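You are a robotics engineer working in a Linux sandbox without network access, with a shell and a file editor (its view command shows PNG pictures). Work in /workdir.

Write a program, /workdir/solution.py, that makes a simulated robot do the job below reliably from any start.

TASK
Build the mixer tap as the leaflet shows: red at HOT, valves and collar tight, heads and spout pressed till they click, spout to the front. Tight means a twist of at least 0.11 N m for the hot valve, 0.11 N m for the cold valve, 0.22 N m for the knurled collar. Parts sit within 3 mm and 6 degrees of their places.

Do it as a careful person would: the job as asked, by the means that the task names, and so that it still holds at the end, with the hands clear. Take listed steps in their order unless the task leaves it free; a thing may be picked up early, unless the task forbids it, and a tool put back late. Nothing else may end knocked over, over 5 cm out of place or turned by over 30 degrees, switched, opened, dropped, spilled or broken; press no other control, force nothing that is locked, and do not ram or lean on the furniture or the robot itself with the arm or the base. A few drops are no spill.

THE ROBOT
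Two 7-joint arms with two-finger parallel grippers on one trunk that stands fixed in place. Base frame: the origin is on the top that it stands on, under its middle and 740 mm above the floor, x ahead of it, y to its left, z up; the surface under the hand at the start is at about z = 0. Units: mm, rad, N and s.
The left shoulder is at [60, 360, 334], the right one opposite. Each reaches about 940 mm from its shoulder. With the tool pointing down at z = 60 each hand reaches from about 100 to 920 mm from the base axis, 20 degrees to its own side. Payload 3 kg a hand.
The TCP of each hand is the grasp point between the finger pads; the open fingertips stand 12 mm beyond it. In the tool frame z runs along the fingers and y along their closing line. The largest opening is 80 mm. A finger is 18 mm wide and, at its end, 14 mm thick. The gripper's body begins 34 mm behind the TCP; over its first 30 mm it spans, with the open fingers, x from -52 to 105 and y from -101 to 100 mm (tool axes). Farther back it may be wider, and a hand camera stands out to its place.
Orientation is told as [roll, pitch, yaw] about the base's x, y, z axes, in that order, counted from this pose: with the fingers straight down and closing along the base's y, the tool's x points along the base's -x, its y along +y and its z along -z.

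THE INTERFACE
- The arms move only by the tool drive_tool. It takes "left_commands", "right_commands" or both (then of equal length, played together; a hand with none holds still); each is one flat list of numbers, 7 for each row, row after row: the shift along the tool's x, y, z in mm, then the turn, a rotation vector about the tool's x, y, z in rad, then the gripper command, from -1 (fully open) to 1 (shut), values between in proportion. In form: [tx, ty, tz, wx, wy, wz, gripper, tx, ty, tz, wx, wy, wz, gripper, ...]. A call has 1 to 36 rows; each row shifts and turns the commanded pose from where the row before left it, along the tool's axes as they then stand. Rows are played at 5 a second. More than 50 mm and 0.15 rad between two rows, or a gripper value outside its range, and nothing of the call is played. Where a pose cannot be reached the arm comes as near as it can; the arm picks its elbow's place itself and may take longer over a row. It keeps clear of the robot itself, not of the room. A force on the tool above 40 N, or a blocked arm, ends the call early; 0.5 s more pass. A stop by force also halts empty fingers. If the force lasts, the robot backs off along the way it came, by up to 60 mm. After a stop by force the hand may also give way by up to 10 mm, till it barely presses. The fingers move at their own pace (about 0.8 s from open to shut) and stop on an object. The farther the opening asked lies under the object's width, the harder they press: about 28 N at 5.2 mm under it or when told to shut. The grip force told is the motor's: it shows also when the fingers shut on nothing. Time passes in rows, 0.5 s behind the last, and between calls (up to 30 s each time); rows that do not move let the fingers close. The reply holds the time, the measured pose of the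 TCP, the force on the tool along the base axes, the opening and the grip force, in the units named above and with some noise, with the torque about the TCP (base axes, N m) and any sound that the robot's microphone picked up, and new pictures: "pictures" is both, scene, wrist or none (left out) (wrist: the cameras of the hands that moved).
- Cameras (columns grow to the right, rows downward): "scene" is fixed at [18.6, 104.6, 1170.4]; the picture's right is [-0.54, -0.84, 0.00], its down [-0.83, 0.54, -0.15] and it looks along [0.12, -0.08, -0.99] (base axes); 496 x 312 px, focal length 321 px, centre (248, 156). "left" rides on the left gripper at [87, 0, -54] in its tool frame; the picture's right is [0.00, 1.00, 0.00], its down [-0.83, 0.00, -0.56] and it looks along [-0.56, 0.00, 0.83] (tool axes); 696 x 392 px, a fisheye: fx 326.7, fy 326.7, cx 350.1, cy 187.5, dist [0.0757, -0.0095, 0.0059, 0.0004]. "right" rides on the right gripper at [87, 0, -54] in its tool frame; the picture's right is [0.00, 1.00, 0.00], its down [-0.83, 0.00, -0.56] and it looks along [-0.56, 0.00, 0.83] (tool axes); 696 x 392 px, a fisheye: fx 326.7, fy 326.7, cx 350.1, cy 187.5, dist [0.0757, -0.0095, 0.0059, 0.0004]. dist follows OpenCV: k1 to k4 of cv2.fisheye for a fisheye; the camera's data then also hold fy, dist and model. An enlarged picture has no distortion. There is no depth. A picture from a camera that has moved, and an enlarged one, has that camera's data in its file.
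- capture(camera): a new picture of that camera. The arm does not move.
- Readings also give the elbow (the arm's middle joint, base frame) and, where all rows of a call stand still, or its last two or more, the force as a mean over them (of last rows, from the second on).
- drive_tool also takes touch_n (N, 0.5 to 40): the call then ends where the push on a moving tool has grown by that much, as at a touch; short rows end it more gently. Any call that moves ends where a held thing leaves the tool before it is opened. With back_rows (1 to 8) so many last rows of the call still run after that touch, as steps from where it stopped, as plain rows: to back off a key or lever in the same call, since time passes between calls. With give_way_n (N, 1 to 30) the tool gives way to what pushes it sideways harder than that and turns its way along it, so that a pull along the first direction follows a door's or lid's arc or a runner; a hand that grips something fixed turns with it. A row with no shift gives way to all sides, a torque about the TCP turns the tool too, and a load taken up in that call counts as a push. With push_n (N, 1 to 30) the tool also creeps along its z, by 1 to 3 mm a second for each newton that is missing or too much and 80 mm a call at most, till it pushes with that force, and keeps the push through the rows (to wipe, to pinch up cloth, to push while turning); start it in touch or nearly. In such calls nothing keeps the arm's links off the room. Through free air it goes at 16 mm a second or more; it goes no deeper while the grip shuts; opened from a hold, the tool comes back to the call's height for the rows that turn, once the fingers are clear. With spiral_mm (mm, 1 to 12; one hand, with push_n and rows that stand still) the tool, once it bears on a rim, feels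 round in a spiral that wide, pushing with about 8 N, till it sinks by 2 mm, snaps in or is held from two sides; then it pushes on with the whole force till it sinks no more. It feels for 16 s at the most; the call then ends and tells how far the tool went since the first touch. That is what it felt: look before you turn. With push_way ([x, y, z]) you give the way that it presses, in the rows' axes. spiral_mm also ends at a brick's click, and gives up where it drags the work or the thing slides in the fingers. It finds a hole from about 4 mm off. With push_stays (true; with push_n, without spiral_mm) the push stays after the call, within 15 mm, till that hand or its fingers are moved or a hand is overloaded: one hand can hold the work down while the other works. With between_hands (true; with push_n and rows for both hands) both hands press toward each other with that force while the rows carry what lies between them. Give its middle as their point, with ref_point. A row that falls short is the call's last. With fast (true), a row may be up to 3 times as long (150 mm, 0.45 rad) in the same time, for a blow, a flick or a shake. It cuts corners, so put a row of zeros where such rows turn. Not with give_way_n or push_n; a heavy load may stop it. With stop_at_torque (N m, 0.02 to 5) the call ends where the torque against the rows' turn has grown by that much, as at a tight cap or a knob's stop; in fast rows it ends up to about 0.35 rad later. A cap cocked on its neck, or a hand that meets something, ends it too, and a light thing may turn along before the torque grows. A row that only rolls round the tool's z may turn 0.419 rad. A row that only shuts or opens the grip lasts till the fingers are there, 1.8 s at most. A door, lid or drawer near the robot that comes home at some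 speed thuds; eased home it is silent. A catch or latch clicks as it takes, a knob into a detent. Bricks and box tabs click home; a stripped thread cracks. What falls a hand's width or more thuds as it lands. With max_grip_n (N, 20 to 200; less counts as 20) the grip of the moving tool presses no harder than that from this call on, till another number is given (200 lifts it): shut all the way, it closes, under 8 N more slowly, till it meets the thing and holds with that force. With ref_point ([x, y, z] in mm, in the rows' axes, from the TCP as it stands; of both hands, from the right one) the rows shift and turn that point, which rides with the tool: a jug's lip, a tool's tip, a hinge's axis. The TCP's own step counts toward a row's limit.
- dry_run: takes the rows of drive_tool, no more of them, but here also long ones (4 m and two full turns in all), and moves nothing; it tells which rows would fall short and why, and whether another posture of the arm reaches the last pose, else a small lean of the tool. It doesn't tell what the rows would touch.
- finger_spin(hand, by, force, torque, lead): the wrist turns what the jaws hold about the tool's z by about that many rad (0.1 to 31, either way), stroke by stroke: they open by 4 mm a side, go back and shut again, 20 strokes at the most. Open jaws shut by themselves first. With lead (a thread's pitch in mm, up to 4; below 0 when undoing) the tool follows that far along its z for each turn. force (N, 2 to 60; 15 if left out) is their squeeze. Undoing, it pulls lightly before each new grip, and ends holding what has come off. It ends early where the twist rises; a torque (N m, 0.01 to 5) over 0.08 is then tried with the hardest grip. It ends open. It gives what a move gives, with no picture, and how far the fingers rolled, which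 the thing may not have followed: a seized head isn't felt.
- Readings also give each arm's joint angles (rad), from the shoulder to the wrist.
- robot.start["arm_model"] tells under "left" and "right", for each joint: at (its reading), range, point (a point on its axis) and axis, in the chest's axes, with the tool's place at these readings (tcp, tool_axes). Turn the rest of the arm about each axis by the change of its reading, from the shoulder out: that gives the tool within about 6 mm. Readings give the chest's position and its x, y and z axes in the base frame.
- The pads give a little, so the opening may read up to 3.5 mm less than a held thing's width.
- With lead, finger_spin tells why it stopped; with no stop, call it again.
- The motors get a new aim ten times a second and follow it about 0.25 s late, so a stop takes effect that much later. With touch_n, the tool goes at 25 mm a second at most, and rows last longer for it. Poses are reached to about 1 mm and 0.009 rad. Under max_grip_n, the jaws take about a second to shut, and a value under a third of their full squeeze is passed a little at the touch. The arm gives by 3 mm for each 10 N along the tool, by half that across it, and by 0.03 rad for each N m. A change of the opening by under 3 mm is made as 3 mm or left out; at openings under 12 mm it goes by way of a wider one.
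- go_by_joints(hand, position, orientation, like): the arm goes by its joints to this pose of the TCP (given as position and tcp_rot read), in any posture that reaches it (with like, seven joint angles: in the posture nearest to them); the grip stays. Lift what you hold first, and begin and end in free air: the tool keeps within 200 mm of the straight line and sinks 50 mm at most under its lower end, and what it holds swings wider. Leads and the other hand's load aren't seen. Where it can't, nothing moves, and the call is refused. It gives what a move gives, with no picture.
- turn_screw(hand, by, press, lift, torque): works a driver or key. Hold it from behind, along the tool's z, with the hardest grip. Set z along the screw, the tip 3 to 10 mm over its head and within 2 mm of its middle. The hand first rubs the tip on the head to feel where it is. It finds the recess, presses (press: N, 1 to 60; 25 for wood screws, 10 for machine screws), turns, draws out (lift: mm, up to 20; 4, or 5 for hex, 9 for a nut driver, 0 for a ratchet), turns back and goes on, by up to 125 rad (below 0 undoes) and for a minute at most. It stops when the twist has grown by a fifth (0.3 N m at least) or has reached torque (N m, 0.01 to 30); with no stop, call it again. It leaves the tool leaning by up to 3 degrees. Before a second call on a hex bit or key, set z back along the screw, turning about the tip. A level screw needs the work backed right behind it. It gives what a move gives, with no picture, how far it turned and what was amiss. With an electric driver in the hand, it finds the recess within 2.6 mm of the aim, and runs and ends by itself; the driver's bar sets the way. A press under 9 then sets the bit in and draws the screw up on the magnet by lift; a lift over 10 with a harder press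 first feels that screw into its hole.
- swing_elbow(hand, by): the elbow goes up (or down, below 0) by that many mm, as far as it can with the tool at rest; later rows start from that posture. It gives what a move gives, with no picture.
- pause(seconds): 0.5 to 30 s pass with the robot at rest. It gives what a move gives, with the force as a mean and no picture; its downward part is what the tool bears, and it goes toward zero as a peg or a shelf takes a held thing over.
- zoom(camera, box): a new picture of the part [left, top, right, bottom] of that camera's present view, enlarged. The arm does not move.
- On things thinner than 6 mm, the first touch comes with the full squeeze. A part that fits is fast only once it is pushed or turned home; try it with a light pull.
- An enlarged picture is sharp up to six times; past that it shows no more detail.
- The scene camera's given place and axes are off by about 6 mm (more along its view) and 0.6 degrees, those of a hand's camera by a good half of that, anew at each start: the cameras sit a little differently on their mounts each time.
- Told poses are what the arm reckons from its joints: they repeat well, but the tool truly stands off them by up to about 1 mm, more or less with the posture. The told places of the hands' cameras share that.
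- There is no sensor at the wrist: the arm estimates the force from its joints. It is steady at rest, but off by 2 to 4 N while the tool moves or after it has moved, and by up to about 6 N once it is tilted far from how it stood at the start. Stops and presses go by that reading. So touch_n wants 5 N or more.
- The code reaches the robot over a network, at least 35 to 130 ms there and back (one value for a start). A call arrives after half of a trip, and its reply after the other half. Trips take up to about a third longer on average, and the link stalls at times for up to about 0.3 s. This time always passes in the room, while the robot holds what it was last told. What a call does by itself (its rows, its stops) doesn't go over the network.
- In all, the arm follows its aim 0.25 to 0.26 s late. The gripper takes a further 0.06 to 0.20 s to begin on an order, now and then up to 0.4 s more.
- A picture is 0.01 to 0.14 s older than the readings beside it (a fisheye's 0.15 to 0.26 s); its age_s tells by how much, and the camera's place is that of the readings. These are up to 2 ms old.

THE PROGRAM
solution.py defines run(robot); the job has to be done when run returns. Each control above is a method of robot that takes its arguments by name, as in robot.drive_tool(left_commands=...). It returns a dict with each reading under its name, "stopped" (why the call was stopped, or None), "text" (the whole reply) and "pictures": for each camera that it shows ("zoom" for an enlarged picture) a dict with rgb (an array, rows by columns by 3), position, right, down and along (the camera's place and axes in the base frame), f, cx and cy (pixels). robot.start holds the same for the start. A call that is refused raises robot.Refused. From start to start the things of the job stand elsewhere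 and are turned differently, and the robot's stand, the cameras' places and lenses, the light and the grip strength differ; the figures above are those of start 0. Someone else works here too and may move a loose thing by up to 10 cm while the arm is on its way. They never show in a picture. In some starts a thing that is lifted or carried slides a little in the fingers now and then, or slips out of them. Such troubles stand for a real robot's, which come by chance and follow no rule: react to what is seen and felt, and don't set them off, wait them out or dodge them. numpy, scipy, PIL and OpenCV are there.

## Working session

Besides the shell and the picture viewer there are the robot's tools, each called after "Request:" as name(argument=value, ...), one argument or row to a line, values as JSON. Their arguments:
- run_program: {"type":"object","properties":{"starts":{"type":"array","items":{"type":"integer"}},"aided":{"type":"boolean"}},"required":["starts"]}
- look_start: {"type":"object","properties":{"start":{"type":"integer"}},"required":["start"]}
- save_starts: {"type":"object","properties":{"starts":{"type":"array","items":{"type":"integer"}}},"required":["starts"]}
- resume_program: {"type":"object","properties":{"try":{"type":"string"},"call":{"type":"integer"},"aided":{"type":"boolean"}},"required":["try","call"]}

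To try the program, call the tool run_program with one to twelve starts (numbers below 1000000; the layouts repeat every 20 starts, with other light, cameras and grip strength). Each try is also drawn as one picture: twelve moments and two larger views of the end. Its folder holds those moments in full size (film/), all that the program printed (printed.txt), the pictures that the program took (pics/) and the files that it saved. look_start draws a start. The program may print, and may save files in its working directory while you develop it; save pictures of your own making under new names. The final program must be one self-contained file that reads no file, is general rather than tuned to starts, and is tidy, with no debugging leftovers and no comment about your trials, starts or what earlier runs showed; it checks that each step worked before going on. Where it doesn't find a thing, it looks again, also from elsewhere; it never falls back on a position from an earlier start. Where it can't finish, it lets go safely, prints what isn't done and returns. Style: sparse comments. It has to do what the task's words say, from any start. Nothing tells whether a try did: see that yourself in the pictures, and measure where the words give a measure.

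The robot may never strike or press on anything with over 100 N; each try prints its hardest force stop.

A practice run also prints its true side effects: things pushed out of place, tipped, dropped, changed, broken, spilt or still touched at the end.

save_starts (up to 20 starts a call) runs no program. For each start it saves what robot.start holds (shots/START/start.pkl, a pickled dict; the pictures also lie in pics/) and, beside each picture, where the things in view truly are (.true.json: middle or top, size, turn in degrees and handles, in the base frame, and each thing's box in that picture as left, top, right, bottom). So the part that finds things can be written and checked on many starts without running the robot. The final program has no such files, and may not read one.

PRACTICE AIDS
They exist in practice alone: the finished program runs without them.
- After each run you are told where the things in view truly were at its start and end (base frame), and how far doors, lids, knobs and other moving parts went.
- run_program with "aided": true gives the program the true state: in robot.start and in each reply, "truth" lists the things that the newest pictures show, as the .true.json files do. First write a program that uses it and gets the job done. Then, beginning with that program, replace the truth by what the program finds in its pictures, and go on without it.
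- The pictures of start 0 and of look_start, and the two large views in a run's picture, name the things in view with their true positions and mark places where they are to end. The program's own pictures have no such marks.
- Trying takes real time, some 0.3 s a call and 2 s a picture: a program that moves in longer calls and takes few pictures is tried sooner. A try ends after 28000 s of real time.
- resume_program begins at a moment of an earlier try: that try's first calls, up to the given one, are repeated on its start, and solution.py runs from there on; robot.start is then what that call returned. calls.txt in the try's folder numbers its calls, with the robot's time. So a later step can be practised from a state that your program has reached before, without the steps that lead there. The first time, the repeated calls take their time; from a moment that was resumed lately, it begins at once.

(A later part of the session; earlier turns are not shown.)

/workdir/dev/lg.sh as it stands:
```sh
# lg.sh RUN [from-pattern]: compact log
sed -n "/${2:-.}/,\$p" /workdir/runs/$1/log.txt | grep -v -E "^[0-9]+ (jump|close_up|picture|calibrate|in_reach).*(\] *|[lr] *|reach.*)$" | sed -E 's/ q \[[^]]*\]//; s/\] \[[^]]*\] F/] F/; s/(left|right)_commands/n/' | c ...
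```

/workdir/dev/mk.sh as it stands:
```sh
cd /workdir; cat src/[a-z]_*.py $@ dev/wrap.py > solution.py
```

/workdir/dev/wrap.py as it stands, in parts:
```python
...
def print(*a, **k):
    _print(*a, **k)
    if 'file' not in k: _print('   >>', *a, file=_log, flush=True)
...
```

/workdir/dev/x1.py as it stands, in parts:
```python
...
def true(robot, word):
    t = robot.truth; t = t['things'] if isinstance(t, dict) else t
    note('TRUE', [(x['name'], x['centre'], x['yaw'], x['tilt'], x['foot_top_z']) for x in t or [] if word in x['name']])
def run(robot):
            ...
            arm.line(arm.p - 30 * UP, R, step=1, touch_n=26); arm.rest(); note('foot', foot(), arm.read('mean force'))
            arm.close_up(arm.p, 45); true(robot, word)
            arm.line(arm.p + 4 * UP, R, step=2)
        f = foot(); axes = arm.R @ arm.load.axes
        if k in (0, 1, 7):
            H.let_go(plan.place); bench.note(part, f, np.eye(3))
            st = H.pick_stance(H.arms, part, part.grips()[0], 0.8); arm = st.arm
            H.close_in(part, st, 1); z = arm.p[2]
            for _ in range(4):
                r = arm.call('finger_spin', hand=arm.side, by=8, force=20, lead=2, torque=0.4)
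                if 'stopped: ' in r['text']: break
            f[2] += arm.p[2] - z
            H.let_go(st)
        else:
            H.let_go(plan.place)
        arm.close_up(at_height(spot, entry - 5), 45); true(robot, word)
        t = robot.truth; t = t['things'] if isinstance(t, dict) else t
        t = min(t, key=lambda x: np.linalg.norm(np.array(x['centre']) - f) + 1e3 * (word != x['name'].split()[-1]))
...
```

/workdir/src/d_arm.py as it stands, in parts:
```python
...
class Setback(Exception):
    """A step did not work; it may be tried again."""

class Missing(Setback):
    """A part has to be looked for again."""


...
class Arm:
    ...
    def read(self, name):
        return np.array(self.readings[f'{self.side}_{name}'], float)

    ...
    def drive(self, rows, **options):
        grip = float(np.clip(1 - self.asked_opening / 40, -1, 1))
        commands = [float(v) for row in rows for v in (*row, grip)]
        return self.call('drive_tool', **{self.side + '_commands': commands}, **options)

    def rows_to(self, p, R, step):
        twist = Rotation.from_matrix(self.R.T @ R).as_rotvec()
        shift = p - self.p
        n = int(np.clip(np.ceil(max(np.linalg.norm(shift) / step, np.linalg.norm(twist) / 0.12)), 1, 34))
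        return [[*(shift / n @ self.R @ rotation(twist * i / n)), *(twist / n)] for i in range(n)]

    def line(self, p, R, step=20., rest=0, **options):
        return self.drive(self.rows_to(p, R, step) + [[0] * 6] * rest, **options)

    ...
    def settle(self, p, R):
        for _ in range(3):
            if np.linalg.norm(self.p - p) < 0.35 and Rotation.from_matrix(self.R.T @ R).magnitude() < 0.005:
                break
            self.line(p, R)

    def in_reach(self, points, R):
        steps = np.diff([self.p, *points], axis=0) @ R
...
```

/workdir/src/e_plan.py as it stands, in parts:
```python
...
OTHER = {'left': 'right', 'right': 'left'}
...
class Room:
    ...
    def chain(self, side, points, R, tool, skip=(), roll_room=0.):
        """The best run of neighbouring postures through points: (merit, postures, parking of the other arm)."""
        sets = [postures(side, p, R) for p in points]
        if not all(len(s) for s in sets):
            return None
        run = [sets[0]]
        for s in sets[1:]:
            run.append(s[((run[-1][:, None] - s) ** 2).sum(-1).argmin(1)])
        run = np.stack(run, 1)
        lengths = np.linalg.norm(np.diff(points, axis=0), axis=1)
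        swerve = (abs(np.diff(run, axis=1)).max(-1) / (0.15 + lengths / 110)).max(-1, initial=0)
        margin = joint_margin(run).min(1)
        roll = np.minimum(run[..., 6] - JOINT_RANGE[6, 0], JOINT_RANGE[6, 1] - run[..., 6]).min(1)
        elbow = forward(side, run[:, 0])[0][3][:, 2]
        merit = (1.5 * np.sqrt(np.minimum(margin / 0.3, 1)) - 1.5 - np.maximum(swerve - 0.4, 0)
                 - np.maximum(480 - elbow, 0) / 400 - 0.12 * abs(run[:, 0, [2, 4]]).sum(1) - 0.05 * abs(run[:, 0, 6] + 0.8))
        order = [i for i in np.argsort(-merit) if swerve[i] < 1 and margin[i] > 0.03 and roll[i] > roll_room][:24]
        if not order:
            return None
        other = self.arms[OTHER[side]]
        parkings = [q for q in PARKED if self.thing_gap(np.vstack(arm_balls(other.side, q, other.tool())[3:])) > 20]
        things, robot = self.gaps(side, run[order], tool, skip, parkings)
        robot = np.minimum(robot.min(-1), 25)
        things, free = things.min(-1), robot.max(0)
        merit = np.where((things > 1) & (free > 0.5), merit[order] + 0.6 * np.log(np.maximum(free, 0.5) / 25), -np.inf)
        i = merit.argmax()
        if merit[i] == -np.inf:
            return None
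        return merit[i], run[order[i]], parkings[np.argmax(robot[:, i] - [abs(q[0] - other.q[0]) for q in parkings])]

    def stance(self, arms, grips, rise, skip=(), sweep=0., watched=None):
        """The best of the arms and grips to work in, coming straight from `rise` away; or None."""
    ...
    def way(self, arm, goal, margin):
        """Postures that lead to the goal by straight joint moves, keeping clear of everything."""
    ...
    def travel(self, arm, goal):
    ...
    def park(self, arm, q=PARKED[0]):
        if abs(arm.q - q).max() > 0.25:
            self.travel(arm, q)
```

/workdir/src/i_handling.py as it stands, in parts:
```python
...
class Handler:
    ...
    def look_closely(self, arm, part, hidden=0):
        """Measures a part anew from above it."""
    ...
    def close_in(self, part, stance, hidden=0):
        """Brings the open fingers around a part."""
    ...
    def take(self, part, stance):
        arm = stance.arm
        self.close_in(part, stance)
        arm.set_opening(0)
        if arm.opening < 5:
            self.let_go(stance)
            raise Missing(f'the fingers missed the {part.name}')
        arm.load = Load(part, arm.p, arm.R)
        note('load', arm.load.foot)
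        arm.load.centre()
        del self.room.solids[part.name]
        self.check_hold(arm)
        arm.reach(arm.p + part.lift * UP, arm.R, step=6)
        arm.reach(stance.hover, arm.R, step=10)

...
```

View /workdir/start0/pics/000_scene.png

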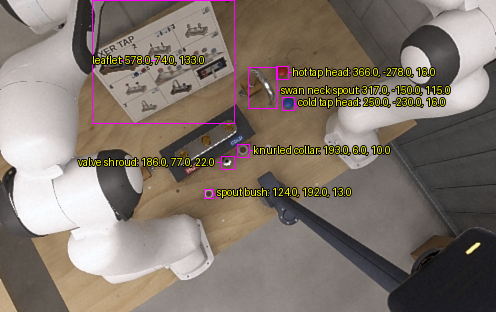

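```bash
cd /workdir; python - <<'E'
import re
s=open('src/i_handling.py').read()
s=s.replace("        self.close_in(part, stance)\n","        self.close_in(part, stance, 2 * (isinstance(part, Valve) and part.stands))\n")
open('src/i_handling.py','w').write(s)
E
sh dev/lg.sh 015_start17 "=====" 230 | head -60; sh dev/mk.sh dev/x1.py
```

```text
   # ===== hot valve -1.37
167 set_opening<close_in<take drive r  138.7 [329.9, -540.2, 430.0] F [0.3, -0.2, -0.7] Tz 0.02 w 37.6
   # look hot valve 0.58 [264.98 367.65   4.  ] [0.84 1.58 0.  ]
174 line<reach<close_in drive r  149.7 [272.6, 362.9, 100.3] F [-1.0, 0.0, 0.3] Tz 0.0 w 37.6
176 line<close_in<take drive r {'n': 13, 'touch_n': 10} 153.1 [265.1, 367.1, 36.2] F [0.2, -0.8, 0.9] Tz -0.02 w 37.6
177 line<settle<close_in drive r  153.9 [264.4, 367.7, 36.3] F [-0.6, -0.3, 0.0] Tz -0.03 w 37.6
178 line<settle<close_in drive r  154.7 [264.9, 367.8, 36.0] F [-1.4, -1.7, 1.3] Tz -0.11 w 37.6
179 line<settle<close_in drive r  155.5 [265.2, 367.7, 35.9] F [-0.9, -0.8, -0.5] Tz -0.1 w 37.6
180 set_opening<take drive r  156.9 [265.1, 367.8, 35.9] F [0.5, -0.2, -0.6] Tz 0.02 w 20.9
   # load [ 9.24  0.13 30.53]
   # hold 0.44 [-7.5   0.19  3.25] [ 0.   -8.28 -0.  ]
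183 line<reach<take drive r  159.5 [265.5, 368.0, 54.0] F [-0.2, -0.3, -0.3] Tz -0.26 w 20.9
184 line<reach<take drive r  161.1 [272.4, 360.8, 100.1] F [-1.2, 0.0, 0.6] Tz -0.17 w 20.9
   # hold 0.82 [-3.26 -0.14  2.84] [-0. -1. -0.]
   # mark 0.83 [224.74 140.28   0.  ]
192 line<reach drive r  171.5 [224.8, 139.7, 137.5] F [1.3, -0.6, 0.5] Tz 0.02 w 20.9
193 line<settle drive r  172.3 [224.6, 139.8, 138.5] F [-0.8, -1.5, 0.8] Tz -0.11 w 20.9
194 line<settle drive r  173.1 [225.4, 140.5, 138.2] F [0.6, -0.1, 0.8] Tz -0.12 w 20.9
195 line<settle drive r  174.1 [224.5, 139.9, 137.7] F [0.0, -0.2, 0.7] Tz -0.14 w 20.9
196 line drive r {'n': 12, 'touch_n': 6} 176.7 [225.0, 140.0, 121.7] F [-1.0, -0.2, 0.6] Tz 0.0 w 20.7 stopped in row 10 (right hand): the force on the tool changed by as much as was asked; the commanded pose now lies on the row's
   # foot [224.99 140.03  89.8 ] [-0.96 -0.01  0.52]
   # TRUE [('valve shroud', [321.0, -5.0, 22.0], -171.0, 0, [0.0, 43.0]), ('valve shroud', [320.0, 128.0, 22.0], 175.0, 0, [0.0, 43.0]), ('hot valve', [225.0, 140.0, 119.0], -135.0, 0, [90.0, 148.0]), ('cold valve', [265.0, 313.0,
200 set_opening<let_go drive r  180.3 [224.3, 140.5, 121.8] F [-0.5, -1.9, -0.1] Tz 0.02 w 35.9
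201 line<let_go drive r  182.3 [224.4, 140.1, 186.7] F [-0.4, -0.5, 1.0] Tz -0.01 w 35.9
202 set_opening<close_in drive r  183.3 [224.4, 140.2, 186.6] F [-0.6, -0.5, 1.0] Tz -0.01 w 38.8
   # look hot valve 0.58 [225.2  140.04  89.8 ] [0.22 0.   0.  ]
207 line<reach<close_in drive r  188.8 [225.8, 140.1, 186.6] F [-1.1, -1.0, 1.7] Tz 0.01 w 38.8
209 line<close_in drive r {'n': 13, 'touch_n': 10} 192.2 [225.6, 140.0, 121.4] F [-0.2, -0.7, 1.7] Tz 0.02 w 38.8
210 line<settle<close_in drive r  193.0 [225.5, 139.9, 122.2] F [0.1, -0.8, 1.7] Tz -0.02 w 38.8
211 line<settle<close_in drive r  193.8 [224.9, 140.7, 122.1] F [0.6, -1.9, -0.3] Tz -0.06 w 38.8
212 line<settle<close_in drive r  194.6 [225.6, 139.9, 120.8] F [0.1, -1.5, 1.0] Tz -0.07 w 38.8
213  finge r {'by': 8, 'force': 20, 'lead': 2, 'torque': 0.4} 225.8 [224.9, 140.5, 118.0] F [-1.3, 0.0, -0.6] Tz -0.07 w 37.6 fingers rolled: 7.994 strokes: 4
214  finge r {'by': 8, 'force': 20, 'lead': 2, 'torque': 0.4} 256.3 [224.3, 140.0, 115.6] F [0.3, -1.8, 1.7] Tz 0.03 w 37.1 fingers rolled: 7.994 strokes: 4
215  finge r {'by': 8, 'force': 20, 'lead': 2, 'torque': 0.4} 289.1 [224.7, 139.9, 114.4] F [0.6, -1.2, 0.4] Tz 0.11 w 36.0 fingers rolled: 2.985 strokes: 4 stopped: the twist at the wrist rose to the torque asked for
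216 set_opening<let_go drive r  290.1 [224.7, 139.9, 114.3] F [0.7, -1.2, 0.5] Tz 0.1 w 39.1
217 line<let_go drive r  292.2 [224.9, 139.4, 179.9] F [-0.7, 0.3, 0.4] Tz -0.06 w 39.1
   # TRUE [('valve shroud', [321.0, -5.0, 22.0], -171.0, 0, [0.0, 43.0]), ('valve shroud', [320.0, 128.0, 22.0], 175.0, 0, [0.0, 43.0]), ('hot valve', [225.0, 140.0, 113.0], -135.0, 0, [84.0, 142.0]), ('cold valve', [265.0, 313.0,
   # ===== cold valve -1.15
220 set_opening<close_in<take drive r  297.3 [225.0, 139.3, 179.8] F [-0.6, 0.4, 0.5] Tz -0.09 w 39.1
   # look cold valve 0.47 [264.52 312.97   4.  ] [-0.26  1.87  0.  ]
   # cpu 26.19
```

Request:
run_program(
  starts=[17],
  aided=true,
)

```text
start 17: the program crashed; ended at 189 s after 208 calls; force stops 0; side effects: none; picture: runs/016_start17/film.png
truly, at the start (base frame, mm): valve shroud middle [321.0, -5.0, 22.0], turned -171.0 degrees; valve shroud middle [320.0, 128.0, 22.0], turned 175.0 degrees; spout bush middle [8.0, 195.0, 13.0], turned 42.0 degrees; hot valve middle [265.0, 368.0, 33.0], turned -90.0 degrees; hot tap head middle [267.0, -295.0, 16.0], turned -71.0 degrees; cold valve middle [265.0, 313.0, 33.0], turned -90.0 degrees; cold tap head middle [92.0, -167.0, 16.0], turned -67.0 degrees; knurled collar middle [163.0, -175.0, 10.0], turned -90.0 degrees; swan neck spout middle [267.0, -200.0, 115.0], turned -90.0 degrees; leaflet middle [534.0, -19.0, 133.0], turned -79.0 degrees; thread tape reel middle [690.0, -460.0, 8.0], turned -90.0 degrees
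truly, at the end (base frame, mm): valve shroud middle [321.0, -5.0, 22.0], turned -171.0 degrees; valve shroud middle [320.0, 128.0, 22.0], turned 175.0 degrees; spout bush middle [8.0, 195.0, 13.0], turned 42.0 degrees; hot valve middle [225.0, 140.0, 119.0], turned -135.0 degrees; hot tap head middle [267.0, -295.0, 16.0], turned -71.0 degrees; cold valve middle [265.0, 313.0, 33.0], turned -90.0 degrees; cold tap head middle [92.0, -167.0, 16.0], turned -67.0 degrees; knurled collar middle [163.0, -175.0, 10.0], turned -90.0 degrees; swan neck spout middle [267.0, -200.0, 115.0], turned -90.0 degrees; leaflet middle [534.0, -19.0, 133.0], turned -79.0 degrees
Traceback (most recent call last):
  File "solution.py", line 1262, in run
    try: _run(spy)
         ~~~~^^^^^
  File "solution.py", line 1204, in run
    H.close_in(part, st, 1); z = arm.p[2]
    ~~~~~~~~~~^^^^^^^^^^^^^
  File "solution.py", line 1108, in close_in
    self.look_closely(arm, part, hidden)
    ~~~~~~~~~~~~~~~~~^^^^^^^^^^^^^^^^^^^
  File "solution.py", line 1100, in look_closely
    raise Missing(f'the {part.name} is not where it was')
<run_path>.Missing: the hot valve is not where it was
```

```bash
cd /workdir; python - <<'E'
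s=open('src/i_handling.py').read()
s=s.replace("        self.look_closely(arm, part, hidden)\n","        if hidden != 1: self.look_closely(arm, part, hidden)\n")
open('src/i_handling.py','w').write(s)
s=open('src/d_arm.py').read()
s=s.replace("        for _ in range(3):\n            if np.linalg.norm(self.p - p) < 0.35 and Rotation.from_matrix(self.R.T @ R).magnitude() < 0.005:","        for _ in range(4):\n            if np.linalg.norm((self.p - p) * [1, 1, 0.3]) < 0.5 and Rotation.from_matrix(self.R.T @ R).magnitude() < 0.01:")
open('src/d_arm.py','w').write(s)
E
sh dev/mk.sh dev/x1.py
```

```text
(no output)
```

Request:
run_program(
  starts=[17],
  aided=true,
)

```text
start 17: the program crashed; ended at 314 s after 231 calls; force stops 0; side effects: mx valve cold is still touched; picture: runs/017_start17/film.png
truly, at the start (base frame, mm): valve shroud middle [321.0, -5.0, 22.0], turned -171.0 degrees; valve shroud middle [320.0, 128.0, 22.0], turned 175.0 degrees; spout bush middle [8.0, 195.0, 13.0], turned 42.0 degrees; hot valve middle [265.0, 368.0, 33.0], turned -90.0 degrees; hot tap head middle [267.0, -295.0, 16.0], turned -71.0 degrees; cold valve middle [265.0, 313.0, 33.0], turned -90.0 degrees; cold tap head middle [92.0, -167.0, 16.0], turned -67.0 degrees; knurled collar middle [163.0, -175.0, 10.0], turned -90.0 degrees; swan neck spout middle [267.0, -200.0, 115.0], turned -90.0 degrees; leaflet middle [534.0, -19.0, 133.0], turned -79.0 degrees; thread tape reel middle [690.0, -460.0, 8.0], turned -90.0 degrees
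truly, at the end (base frame, mm): valve shroud middle [321.0, -5.0, 22.0], turned -171.0 degrees; valve shroud middle [320.0, 128.0, 22.0], turned 175.0 degrees; spout bush middle [8.0, 195.0, 13.0], turned 42.0 degrees; hot valve middle [225.0, 140.0, 113.0], turned -135.0 degrees; hot tap head middle [267.0, -295.0, 16.0], turned -71.0 degrees; cold valve middle [265.0, 311.0, 99.0], turned -96.0 degrees; cold tap head middle [92.0, -167.0, 16.0], turned -67.0 degrees; knurled collar middle [163.0, -175.0, 10.0], turned -90.0 degrees; swan neck spout middle [267.0, -200.0, 115.0], turned -90.0 degrees; leaflet middle [534.0, -19.0, 133.0], turned -79.0 degrees
Traceback (most recent call last):
  File "solution.py", line 1262, in run
    try: _run(spy)
         ~~~~^^^^^
  File "solution.py", line 1184, in run
    room.take_up(plan.place)
    ~~~~~~~~~~~~^^^^^^^^^^^^
  File "solution.py", line 535, in take_up
    self.park(self.arms[OTHER[stance.arm.side]], stance.parking)
    ~~~~~~~~~^^^^^^^^^^^^^^^^^^^^^^^^^^^^^^^^^^^^^^^^^^^^^^^^^^^
  File "solution.py", line 604, in park
    self.travel(arm, q)
    ~~~~~~~~~~~^^^^^^^^
  File "solution.py", line 600, in travel
    raise Setback(f'no free way for the {arm.side} arm')
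<run_path>.Setback: no free way for the left arm
```

```bash
cd /workdir; tail -22 runs/017_start17/log.txt | cut -c1-260
```

```text
212 jump<travel<park go_by l  289.1 [391.4, 359.9, 739.0] [0.106, -0.099, -0.803] F [0.4, -0.7, -1.2] Tz 0.08 w 80.1 q [ 0.   -0.45 -0.    1.46 -0.    2.   -0.8 ]
213 jump<travel<take_up go_by r  290.3 [222.0, 134.3, 259.1] [0.016, -0.1, 0.707] F [-0.4, 0.2, -0.5] Tz -0.05 w 38.4 q [ 1.06 -0.03  0.21  2.33 -0.05  0.75  0.59]
214 jump<travel<take_up go_by r  292.7 [515.0, -354.3, 273.6] [-0.971, 1.028, 0.581] F [-0.7, -1.7, -0.2] Tz 0.01 w 38.4 q [ 0.6   0.12 -0.17  2.31 -1.08  1.57 -0.2 ]
215 jump<travel<take_up go_by r  295.1 [560.9, -20.4, 353.2] [-0.822, 0.612, 1.108] F [1.4, -0.1, 0.6] Tz -0.17 w 38.4 q [ 0.72  0.29  0.17  1.77 -0.98  1.52 -0.21]
216 jump<travel<take_up go_by r  296.8 [426.5, 253.4, 476.7] [-0.635, 0.129, 1.548] F [0.6, -1.6, 0.1] Tz -0.11 w 38.4 q [ 0.84  0.47  0.5   1.21 -0.87  1.48 -0.23]
217 jump<travel<take_up go_by r  299.3 [264.8, 310.0, 101.0] [-0.002, 0.002, 2.49] F [0.4, -1.9, 0.6] Tz -0.15 w 38.4 q [ 0.57  1.05  0.94  1.52 -0.93  1.07 -0.75]
219 close_up<look_closely<close_in zoom r 
   # look cold valve 0.62 [264.69 312.78   4.  ] [0.09 2.02 0.  ]
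220 line<reach<close_in drive r  301.4 [264.5, 313.4, 100.4] [-0.001, -0.007, 2.492] F [-1.0, -1.3, 0.2] Tz 0.02 w 38.4 q [ 0.57  1.06  0.94  1.5  -0.93  1.07 -0.75]
221 in_reach<close_in<take dry_r r  every row is in reach
222 line<close_in<take drive r {'right_commands': 13, 'touch_n': 10} 304.8 [265.7, 312.6, 35.5] [-0.002, 0.001, 2.491] F [0.5, 0.7, 1.1] Tz 0.11 w 38.4 q [ 0.63  1.15  0.86  1.46 -0.98  0.99 -0.74]
223 line<settle<close_in drive r  305.6 [264.1, 312.5, 36.7] [-0.002, 0.001, 2.491] F [0.1, -1.1, 0.7] Tz 0.08 w 38.4 q [ 0.63  1.14  0.86  1.47 -0.97  0.99 -0.74]
224 line<settle<close_in drive r  306.4 [265.0, 313.4, 35.4] [0.007, 0.002, 2.49] F [0.1, -2.3, 0.6] Tz 0.05 w 38.4 q [ 0.63  1.15  0.86  1.45 -0.97  1.   -0.75]
225 line<settle<close_in drive r  307.2 [264.2, 312.3, 36.6] [-0.002, 0.003, 2.492] F [0.7, -0.5, 0.0] Tz -0.04 w 38.4 q [ 0.63  1.14  0.86  1.47 -0.98  0.99 -0.74]
226 line<settle<close_in drive r  308.0 [265.2, 312.9, 35.4] [-0.002, -0.007, 2.491] F [0.0, 1.0, 0.7] Tz 0.01 w 38.4 q [ 0.62  1.15  0.86  1.46 -0.97  0.98 -0.74]
227 set_opening<take drive r  309.5 [265.1, 312.9, 35.4] [-0.002, -0.007, 2.491] F [-0.1, 1.2, 1.2] Tz 0.02 w 20.9 q [ 0.62  1.15  0.86  1.46 -0.97  0.98 -0.74]
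   # load [-0.03  0.4  31.4 ]
229 close_up<check_hold<take zoom r 
   # hold 0.25 [-6.44 -0.08  3.38] [-0.   -4.43  0.  ]
230 line<reach<take drive r  312.1 [264.9, 313.1, 53.5] [-0.002, -0.007, 2.491] F [-0.8, -1.6, -0.1] Tz -0.08 w 20.9 q [ 0.61  1.12  0.88  1.48 -0.96  1.   -0.75]
231 line<reach<take drive r  313.8 [264.8, 310.7, 101.3] [-0.002, -0.007, 2.491] F [0.1, -0.6, 1.0] Tz 0.0 w 20.9 q [ 0.57  1.05  0.94  1.52 -0.92  1.06 -0.75]
   # cpu 29.0
```

View /workdir/runs/017_start17/film.png

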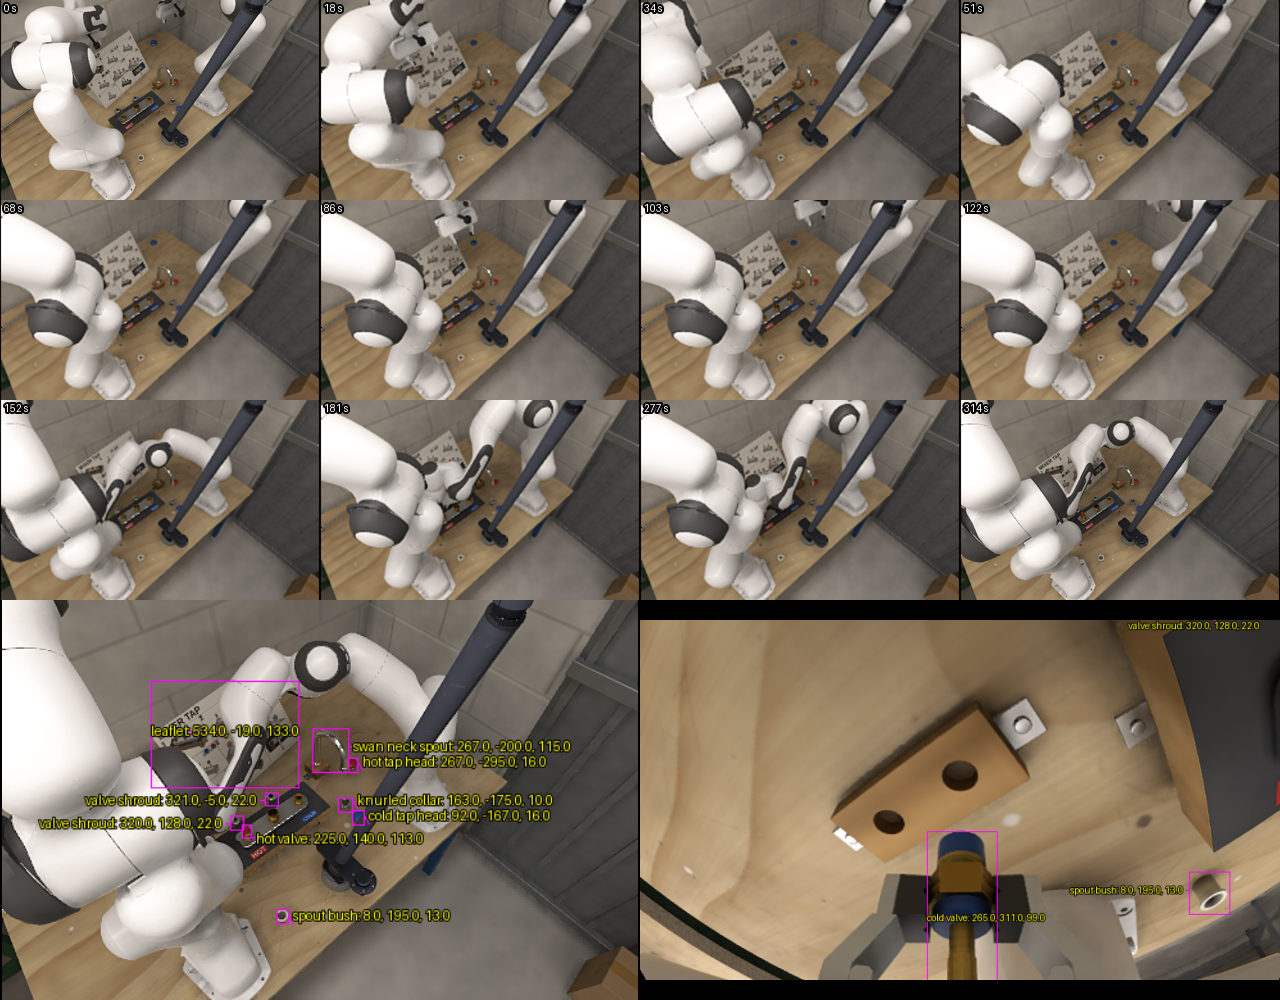

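```bash
cd /workdir; python - <<'E'
s=open('src/e_plan.py').read()
s=s.replace("""        self.park(self.arms[OTHER[stance.arm.side]], stance.parking)
        self.travel(stance.arm, stance.posture)
""","""        other = self.arms[OTHER[stance.arm.side]]
        try:
            self.park(other, stance.parking)
        except Blocked:
            self.park(stance.arm)
            self.park(other, stance.parking)
        self.travel(stance.arm, stance.posture)
""")
s=s.replace("raise Setback(f'no free way for the {arm.side} arm')","raise Blocked(f'no free way for the {arm.side} arm')")
s=s.replace("np.argmax(robot[:, i] - [abs(q[0] - other.q[0]) for q in parkings])","np.argmax(robot[:, i] * [1 if abs(q - other.q).max() < 0.25 else 0.6 for q in parkings])")
open('src/e_plan.py','w').write(s)
s=open('src/d_arm.py').read()
s=s.replace('''class Missing(Setback):''','''class Blocked(Setback):
    """An arm has no free way."""


class Missing(Setback):''')
s=s.replace("""                break
            self.line(p, R)
""","""                break
            self.drive(0.55 * np.array(self.rows_to(p, R, 20.)))
""")
open('src/d_arm.py','w').write(s)
E
sh dev/mk.sh dev/x1.py
```

```text
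(no output)
```

Request:
run_program(
  starts=[17],
  aided=true,
)

```text
start 17: the program crashed; ended at 738 s after 457 calls; force stops 0; side effects: mx bush is still touched; picture: runs/018_start17/film.png
truly, at the start (base frame, mm): valve shroud middle [321.0, -5.0, 22.0], turned -171.0 degrees; valve shroud middle [320.0, 128.0, 22.0], turned 175.0 degrees; spout bush middle [8.0, 195.0, 13.0], turned 42.0 degrees; hot valve middle [265.0, 368.0, 33.0], turned -90.0 degrees; hot tap head middle [267.0, -295.0, 16.0], turned -71.0 degrees; cold valve middle [265.0, 313.0, 33.0], turned -90.0 degrees; cold tap head middle [92.0, -167.0, 16.0], turned -67.0 degrees; knurled collar middle [163.0, -175.0, 10.0], turned -90.0 degrees; swan neck spout middle [267.0, -200.0, 115.0], turned -90.0 degrees; leaflet middle [534.0, -19.0, 133.0], turned -79.0 degrees; thread tape reel middle [690.0, -460.0, 8.0], turned -90.0 degrees
truly, at the end (base frame, mm): valve shroud middle [224.0, -40.0, 104.0], turned 173.0 degrees; valve shroud middle [223.0, 140.0, 104.0], turned 162.0 degrees; spout bush middle [6.0, 194.0, 78.0], turned 42.0 degrees; hot valve middle [225.0, 140.0, 113.0], turned -135.0 degrees; hot tap head middle [225.0, 141.0, 147.0], turned -87.0 degrees; cold valve middle [225.0, -40.0, 113.0], turned -96.0 degrees; cold tap head middle [225.0, -40.0, 155.0], turned 36.0 degrees; knurled collar middle [163.0, -175.0, 10.0], turned -90.0 degrees; swan neck spout middle [267.0, -200.0, 115.0], turned -90.0 degrees
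Traceback (most recent call last):
  File "solution.py", line 541, in take_up
    self.park(other, stance.parking)
    ~~~~~~~~~^^^^^^^^^^^^^^^^^^^^^^^
  File "solution.py", line 613, in park
    self.travel(arm, q)
    ~~~~~~~~~~~^^^^^^^^
  File "solution.py", line 609, in travel
    raise Blocked(f'no free way for the {arm.side} arm')
<run_path>.Blocked: no free way for the left arm

During handling of the above exception, another exception occurred:

Traceback (most recent call last):
  File "solution.py", line 1271, in run
    try: _run(spy)
         ~~~~^^^^^
  File "solution.py", line 1193, in run
    room.take_up(plan.place)
    ~~~~~~~~~~~~^^^^^^^^^^^^
  File "solution.py", line 543, in take_up
    self.park(stance.arm)
    ~~~~~~~~~^^^^^^^^^^^^
  File "solution.py", line 613, in park
    self.travel(arm, q)
    ~~~~~~~~~~~^^^^^^^^
  File "solution.py", line 609, in travel
    raise Blocked(f'no free way for the {arm.side} arm')
<run_path>.Blocked: no free way for the right arm
```

```bash
cd /workdir; python - <<'E'
import re
L=open('runs/018_start17/log.txt').read().split('\n')
i=[k for k,l in enumerate(L) if '===== first shroud' in l][0]
word=''
for l in L[i:]:
    if '=====' in l: word=l.split()[-2]
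    if re.match(r'\d+ (jump|close_up|picture|in_reach)',l) and 'REFUSED' not in l and 'sound' not in l: continue
    if 'settle' in l: continue
    if 'TRUE' in l:
        t=eval(l.split('TRUE')[1]); l='   TRUE '+str([x for x in t if x[0].endswith(word) and x[1][2]>70])
    l=re.sub(r' q \[[^]]*\]','',l); l=re.sub(r'\] \[[^]]*\] F','] F',l); l=re.sub('(left|right)_commands','n',l)
    l=re.sub(r'the force on the tool changed by as much as was asked.*?(sound|$)',r'TOUCH \1',l)
    print(l[:230])
E
```

```text
   # ===== first shroud -0.26
271 set_opening<close_in<take drive r  459.8 [391.5, -359.5, 738.5] F [0.1, -2.1, 0.2] Tz -0.04 w 51.9
   # look first shroud 1.0 [320.61 127.56   0.  ] [1.2  1.37 0.  ]
281 line<reach<close_in drive r  476.7 [320.8, 127.9, 103.7] F [-0.5, -1.0, 1.3] Tz 0.05 w 51.9
283 line<close_in<take drive r {'n': 14, 'touch_n': 10} 480.3 [320.6, 127.3, 37.7] F [-1.0, -0.1, 1.9] Tz -0.08 w 51.9
284 set_opening<take drive r  482.0 [320.7, 127.3, 37.6] F [-1.1, -0.2, 2.1] Tz -0.1 w 39.3
   # load [-0.13 -0.18 37.6 ]
   # hold 1.0 [0.1  0.02 0.12] [-0.   -0.06 -0.  ]
287 line<reach<take drive r  484.5 [320.8, 127.4, 55.7] F [-1.8, -1.9, 0.2] Tz -0.2 w 39.3
288 line<reach<take drive r  486.1 [319.1, 125.7, 102.8] F [-0.5, -2.4, -1.1] Tz -0.14 w 39.3
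   # hold 1.0 [ 0.57  0.04 -0.01] [ 0.    0.14 -0.  ]
   # mark 0.47 [226.26 139.74  84.  ]
295 line<reach drive r  492.0 [224.0, 139.4, 184.2] F [-0.4, -1.0, -0.9] Tz 0.0 w 39.3
297 line drive r {'n': 34, 'touch_n': 6} 500.0 [224.2, 140.5, 119.5] F [-0.7, -2.2, 1.5] Tz 0.02 w 38.9 stopped in row 33 (right hand): TOUCH 
   # foot [223.46 139.75  82.  ] [-0.73 -1.54  1.97]
   TRUE [('valve shroud', [223.0, 140.0, 104.0], 162.0, 0, [82.0, 125.0])]
301 set_opening<let_go drive r  503.6 [223.5, 139.8, 119.5] F [-1.0, -0.9, 1.8] Tz 0.01 w 50.0
302 line<let_go drive r  505.6 [223.9, 140.0, 185.0] F [0.8, 0.4, 0.2] Tz -0.14 w 50.0
   TRUE [('valve shroud', [223.0, 140.0, 104.0], 162.0, 0, [82.0, 125.0])]
   # ===== second shroud -0.28
305 set_opening<close_in<take drive l  508.5 [391.8, 359.9, 738.3] F [1.1, 1.2, -1.9] Tz 0.01 w 52.0
   # look second shroud 1.0 [321.11  -4.66   0.  ] [ 0.82 -0.2   0.  ]
313 line<reach<close_in drive l  522.3 [321.0, -4.3, 102.2] F [0.6, 0.3, -0.1] Tz -0.06 w 52.0
315 line<close_in<take drive l {'n': 13, 'touch_n': 10} 525.6 [321.0, -5.2, 39.4] F [0.6, 0.8, 0.0] Tz 0.2 w 52.0
317 set_opening<take drive l  528.1 [321.3, -4.9, 38.2] F [1.7, 0.3, 0.4] Tz 0.18 w 39.8
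   # load [-0.26 -0.05 38.2 ]
   # hold 1.0 [ 0.24  0.2  -0.19] [ 0.   0.1 -0. ]
320 line<reach<take drive l  530.6 [321.0, -4.5, 56.1] F [-0.3, 0.3, -1.7] Tz -0.07 w 39.8
321 line<reach<take drive l  532.3 [321.0, -3.9, 102.6] F [0.6, 0.9, -3.1] Tz -0.24 w 39.8
   # hold 1.0 [ 0.54  0.2  -0.28] [-0.   0.3  0. ]
   # mark 0.42 [225.99 -40.13  84.  ]
328 line<reach drive l  538.5 [223.9, -39.9, 184.2] F [2.4, 1.3, 0.8] Tz -0.11 w 39.8
329 line drive l {'n': 34, 'touch_n': 6} 545.8 [224.9, -40.3, 120.0] F [-0.4, -0.1, -1.6] Tz 0.09 w 39.8 stopped in row 33 (left hand): TOUCH 
   # foot [224.45 -40.    81.9 ] [ 2.01 -0.52 -2.02]
   TRUE [('valve shroud', [224.0, -40.0, 104.0], 173.0, 0, [82.0, 125.0]), ('valve shroud', [223.0, 140.0, 104.0], 162.0, 0, [82.0, 125.0])]
333 set_opening<let_go drive l  549.4 [224.7, -39.8, 120.0] F [0.4, 0.5, -2.0] Tz 0.08 w 49.6
334 line<let_go drive l  551.4 [224.1, -39.6, 185.5] F [0.8, 0.9, -0.7] Tz -0.23 w 49.6
   TRUE [('valve shroud', [224.0, -40.0, 104.0], 173.0, 0, [82.0, 125.0]), ('valve shroud', [223.0, 140.0, 104.0], 162.0, 0, [82.0, 125.0])]
   # ===== hot head -1.25
337 set_opening<close_in<take drive r  555.4 [391.9, -359.6, 739.5] F [-0.9, -0.1, 0.1] Tz 0.0 w 55.9
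   # look hot head 0.92 [ 267.32 -297.32    0.  ] [ 0.4  -1.88  0.  ]
348 line<reach<close_in drive r  571.9 [268.3, -306.6, 82.4] F [-0.6, -1.7, 1.7] Tz -0.2 w 55.9
350 line<close_in<take drive r {'n': 13, 'touch_n': 10} 575.3 [266.7, -298.3, 19.1] F [-0.8, -1.1, 0.5] Tz 0.09 w 55.9
352 set_opening<take drive r  577.8 [267.3, -297.9, 19.1] F [-2.0, -1.8, 2.6] Tz 0.02 w 41.7
   # load [ 5.09 -0.1  18.42]
   # hold 0.83 [ 1.54 -0.28  2.99] [-0.    3.34 -0.  ]
355 line<reach<take drive r  580.3 [267.3, -297.4, 36.4] F [-0.4, 0.0, 0.5] Tz 0.1 w 41.7
356 line<reach<take drive r  582.0 [268.4, -305.2, 84.5] F [-1.1, -2.0, -1.9] Tz -0.08 w 41.7
359 jump<travel<take_up go_by r  REFUSED it found no way there; nothing moved [ 0.44 -0.17  0.27  2.59 -0.75  0.04 -0.05]
   # hold 0.79 [ 2.56 -0.26  2.35] [0.   3.05 0.  ]
   # mark 0.79 [223.07 139.4   82.  ]
367 line<reach drive r  595.0 [222.8, 139.3, 165.1] F [-0.2, -2.4, 1.5] Tz -0.17 w 41.7
369 line drive r {'n': 13, 'touch_n': 6} 597.4 [223.5, 138.5, 159.6] F [-0.4, -1.1, 1.2] Tz -0.07 w 41.7 stopped in row 5 (right hand): TOUCH 
   # foot [223.65 139.04 140.5 ] [-0.32 -1.34  1.52]
   TRUE [('hot tap head', [224.0, 141.0, 157.0], -87.0, 0, [141.0, 173.0])]
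373 line drive r {'n': 30, 'touch_n': 26} 604.7 [224.6, 138.4, 149.1] F [1.8, -3.2, 0.6] Tz 0.17 w 41.7 stopped in row 21 (right hand): TOUCH 
   # foot [224.77 138.9  130.  ] [ 3.71 -2.68  0.39]
   TRUE [('hot tap head', [225.0, 141.0, 147.0], -87.0, 5, [128.0, 165.0])]
377 line drive r  608.1 [224.7, 138.4, 149.1] F [3.1, 0.7, -8.3] Tz 0.16 w 41.7
378 set_opening<let_go drive r  609.8 [224.8, 138.4, 149.1] F [-0.5, -0.5, 0.4] Tz 0.18 w 53.6
379 line<let_go drive r  611.8 [223.3, 138.2, 218.0] F [-0.2, -1.8, -0.2] Tz 0.06 w 53.6
   TRUE [('hot tap head', [225.0, 141.0, 147.0], -87.0, 5, [128.0, 165.0])]
   # ===== cold head -0.52
382 set_opening<close_in<take drive l  615.1 [391.7, 360.0, 738.7] F [0.5, -0.2, 0.1] Tz -0.2 w 55.8
   # look cold head 0.9 [  93.85 -165.97    0.  ] [1.65 1.32 0.  ]
395 line<reach<close_in drive l  641.1 [94.3, -166.2, 84.1] F [0.3, 1.3, -1.1] Tz 0.07 w 55.8
397 line<close_in<take drive l {'n': 14, 'touch_n': 10} 644.6 [94.3, -166.1, 18.7] F [-0.2, 0.7, 0.6] Tz 0.04 w 55.8
398 set_opening<take drive l  646.3 [94.3, -166.1, 18.8] F [-0.2, 0.7, 0.8] Tz 0.04 w 42.3
   # load [-0.42 -0.36 18.8 ]
   # hold 0.7 [3.79 0.37 6.85] [-0.   12.44  0.  ]
401 line<reach<take drive l  648.9 [94.4, -166.1, 36.5] F [0.8, 1.6, -2.3] Tz -0.18 w 42.3
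402 line<reach<take drive l  650.5 [91.8, -167.7, 83.8] F [-1.6, 0.2, -3.4] Tz -0.09 w 42.3
   # hold 0.92 [2.52 0.06 4.1 ] [-0.    5.89  0.  ]
   # mark 0.6 [223.08 -39.2   82.  ]
417 line<reach drive l  681.9 [223.1, -38.8, 164.4] F [-0.6, 1.2, -0.2] Tz -0.02 w 42.3
418 line drive l {'n': 13, 'touch_n': 6} 683.6 [223.0, -38.6, 158.6] F [-0.2, 2.4, -1.9] Tz -0.03 w 42.3 stopped in row 6 (left hand): TOUCH 
   # foot [223.25 -39.04 139.9 ] [-0.17  2.35 -2.09]
   TRUE [('hot tap head', [225.0, 141.0, 147.0], -87.0, 5, [128.0, 165.0]), ('cold tap head', [225.0, -41.0, 156.0], 36.0, 0, [140.0, 173.0])]
422 line drive l {'n': 30, 'touch_n': 26} 688.8 [223.8, -39.5, 158.1] F [0.5, 0.1, -1.5] Tz -0.16 w 42.3 stopped in row 11 (left hand): TOUCH 
   # foot [223.15 -39.06 138.9 ] [ 1.69 -0.43 -1.16]
   TRUE [('hot tap head', [225.0, 141.0, 147.0], -87.0, 5, [128.0, 165.0]), ('cold tap head', [225.0, -40.0, 156.0], 36.0, 2, [138.0, 173.0])]
426 line drive l  692.1 [222.8, -38.7, 162.4] F [1.2, 0.0, -3.1] Tz -0.31 w 42.3
427 set_opening<let_go drive l  693.4 [222.8, -38.7, 162.4] F [1.1, 0.1, -2.4] Tz -0.3 w 54.4
428 line<let_go drive l  695.4 [222.8, -38.9, 227.8] F [1.3, -0.4, -0.9] Tz -0.02 w 54.4
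   TRUE [('hot tap head', [225.0, 141.0, 147.0], -87.0, 5, [128.0, 165.0]), ('cold tap head', [225.0, -40.0, 155.0], 36.0, 1, [138.0, 172.0])]
   # ===== bush -0.84
431 set_opening<close_in<take drive r  699.4 [391.9, -360.2, 738.4] F [1.3, -1.1, 1.5] Tz -0.25 w 44.5
   # look bush 0.88 [  7.47 194.83   0.  ] [0.73 1.59 0.  ]
443 line<reach<close_in drive r  725.6 [7.9, 194.7, 94.2] F [-0.4, -2.2, 2.4] Tz -0.05 w 44.5
445 line<close_in<take drive r {'n': 14, 'touch_n': 10} 729.1 [8.1, 195.3, 28.6] F [-0.4, 0.0, 0.5] Tz -0.13 w 44.5
448 set_opening<take drive r  732.0 [7.8, 194.5, 28.4] F [0.4, -0.9, 2.0] Tz -0.11 w 29.8
   # load [-0.18  0.43 28.4 ]
   # hold 0.78 [-0.53  0.13  0.08] [-0.   -0.43  0.  ]
451 line<reach<take drive r  734.5 [7.8, 194.9, 47.1] F [0.0, -0.4, 1.5] Tz -0.05 w 29.8
452 line<reach<take drive r  736.1 [6.4, 193.3, 94.1] F [0.6, -0.4, -0.1] Tz -0.15 w 29.8
453 jump<travel<park go_by l  REFUSED it found no way there; nothing moved [ 0.   -0.45  0.    1.45  0.    2.   -0.8 ]
455 jump<travel<park go_by l  REFUSED it found no way there; nothing moved [ 0.   -0.45  0.    1.45  0.    2.   -0.8 ]
456 jump<travel<park go_by l  REFUSED it found no way there; nothing moved [ 0.   -0.45  0.    1.45  0.    2.   -0.8 ]
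457 jump<travel<park go_by l  REFUSED it found no way there; nothing moved [ 0.   -0.45  0.    1.45  0.    2.   -0.8 ]
   # cpu 68.11
```

View /workdir/runs/018_start17/film.png

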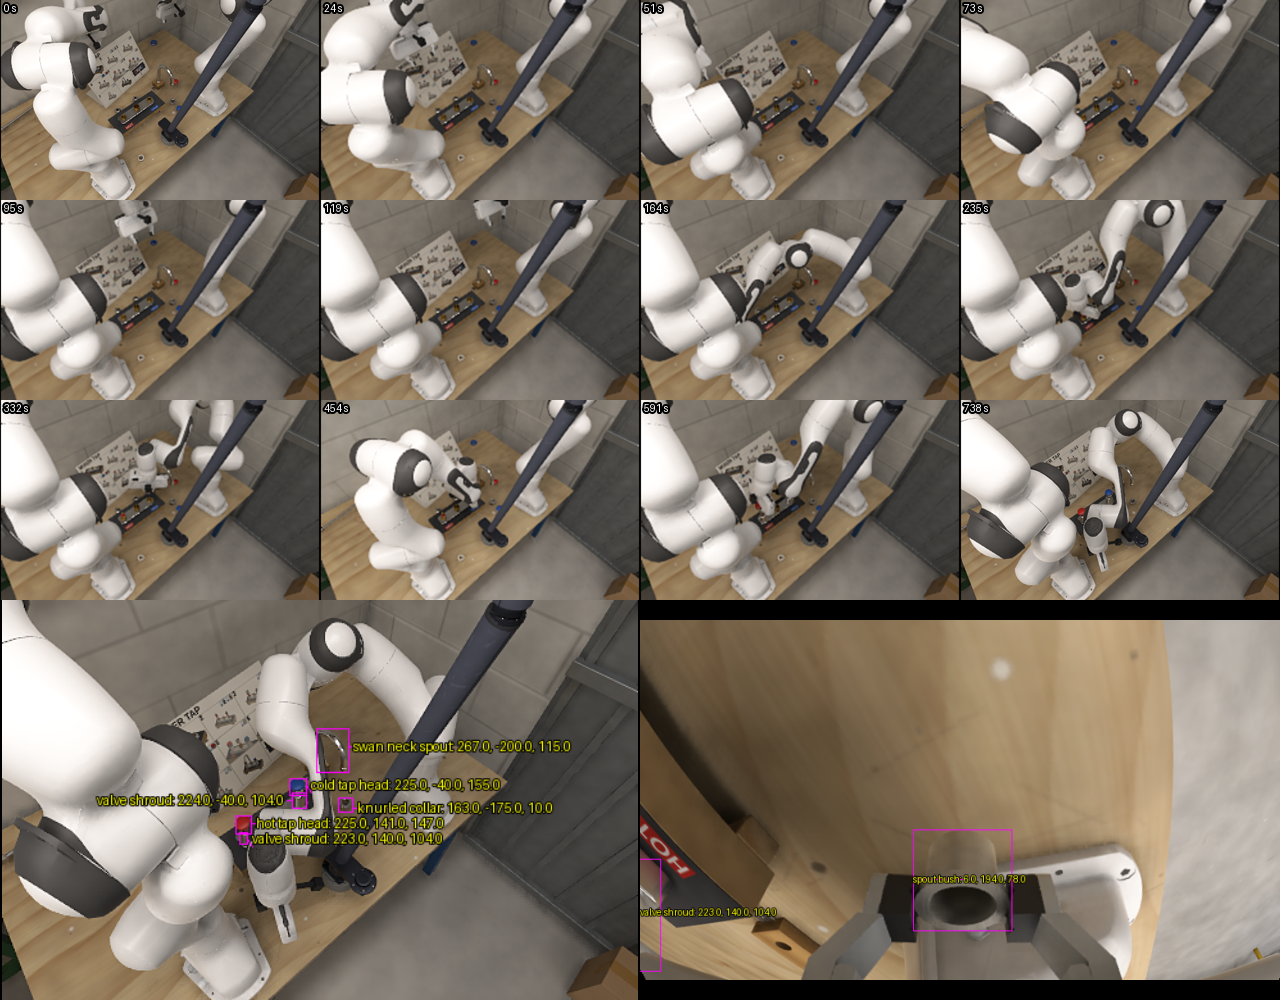

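```bash
cd /workdir; grep -E "^(373|374|377|422|43[2-9]|44[0-3]|45[2-7]) " runs/018_start17/log.txt | sed -E 's/ F \[[^]]*\] Tz [^ ]*//' | cut -c1-420; grep -ci -E "sound|click" runs/018_start17/log.txt; python - <<'E'
import json
t=json.load(open('/workdir/shots/17/pics/000_scene.true.json'))
print(t.keys() if isinstance(t,dict) else '')
for k in t:
    if k!='things': print(k,t[k])
print(t['things'][0])
E
```

```text
373 line drive r {'right_commands': 30, 'touch_n': 26} 604.7 [224.6, 138.4, 149.1] [-0.005, -0.302, 1.438] w 41.7 q [ 0.91  0.19  0.33  2.51 -0.01  0.16 -0.21] stopped in row 21 (right hand): the force on the tool changed by as much as was asked; the commanded pose now lies on the row's line, as far along as the tool got
377 line drive r  608.1 [224.7, 138.4, 149.1] [0.004, -0.299, 1.437] w 41.7 q [ 0.89  0.19  0.35  2.51  0.01  0.17 -0.23]
422 line drive l {'left_commands': 30, 'touch_n': 26} 688.8 [223.8, -39.5, 158.1] [-0.006, -0.002, -0.916] w 42.3 q [ 1.1  -0.02  0.08  2.63  0.01  0.54  0.26] stopped in row 11 (left hand): the force on the tool changed by as much as was asked; the commanded pose now lies on the row's line, as far along as the tool got
432 jump<travel<park go_by l  701.6 [215.8, -24.4, 384.0] [-0.037, -0.259, -0.913] w 54.4 q [ 1.11 -0.59  0.08  2.58  0.02  0.89  0.26]
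433 jump<travel<park go_by l  704.0 [469.5, 274.5, 574.9] [0.066, -0.19, -0.469] w 54.4 q [ 0.15 -0.52  0.04  2.02  0.01  1.44 -0.27]
434 jump<travel<park go_by l  706.3 [291.0, 597.4, 738.9] [0.106, -0.101, -0.007] w 54.4 q [-0.79 -0.46 -0.    1.46 -0.    2.   -0.8 ]
435 jump<travel<take_up go_by r  715.9 [382.0, -210.4, 575.4] [-0.134, 0.403, 0.995] w 44.5 q [ 0.04 -0.43  0.42  1.83 -0.18  1.96 -0.66]
436 jump<travel<take_up go_by r  717.4 [300.9, -149.8, 422.1] [-0.359, 0.913, 1.127] w 44.5 q [ 0.09 -0.41  0.84  2.21 -0.35  1.93 -0.54]
437 jump<travel<take_up go_by r  718.9 [226.2, -182.4, 318.7] [-1.275, 1.309, 0.653] w 44.5 q [ 0.13 -0.37  1.25  2.59 -0.53  1.9  -0.39]
438 jump<travel<take_up go_by r  720.4 [220.2, -39.3, 232.0] [-0.775, 0.804, 1.391] w 44.5 q [ 0.28  0.07  1.21  2.43 -0.74  1.59  0.14]
439 jump<travel<take_up go_by r  721.9 [134.3, 96.8, 152.2] [-0.466, 0.258, 1.475] w 44.5 q [ 0.42  0.5   1.18  2.27 -0.93  1.27  0.66]
440 jump<travel<take_up go_by r  723.5 [6.0, 193.0, 94.0] [-0.002, 0.0, 1.18] w 44.5 q [ 0.53  0.95  1.18  2.11 -1.15  0.97  1.2 ]
442 close_up<look_closely<close_in zoom r 
443 line<reach<close_in drive r  725.6 [7.9, 194.7, 94.2] [0.0, 0.0, 1.173] w 44.5 q [ 0.53  0.95  1.17  2.1  -1.15  0.97  1.2 ]
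452 line<reach<take drive r  736.1 [6.4, 193.3, 94.1] [0.0, 0.0, 1.179] w 29.8 q [ 0.53  0.95  1.17  2.1  -1.15  0.97  1.2 ]
453 jump<travel<park go_by l  REFUSED it found no way there; nothing moved [ 0.   -0.45  0.    1.45  0.    2.   -0.8 ]
454 jump<travel<park go_by l  737.8 [365.5, 488.5, 738.4] [0.108, -0.099, -0.407] w 54.4 q [-0.37 -0.46 -0.01  1.46 -0.01  1.99 -0.79]
455 jump<travel<park go_by l  REFUSED it found no way there; nothing moved [ 0.   -0.45  0.    1.45  0.    2.   -0.8 ]
456 jump<travel<park go_by l  REFUSED it found no way there; nothing moved [ 0.   -0.45  0.    1.45  0.    2.   -0.8 ]
457 jump<travel<park go_by l  REFUSED it found no way there; nothing moved [ 0.   -0.45  0.    1.45  0.    2.   -0.8 ]
0
dict_keys(['time_s', 'things'])
time_s 0.0
{'name': 'valve shroud', 'centre': [321.0, -5.0, 22.0], 'size': [41.0, 39.0, 43.0], 'yaw': -171.0, 'tilt': 0, 'foot_top_z': [0.0, 43.0], 'box': [205, 150, 215, 160]}
```

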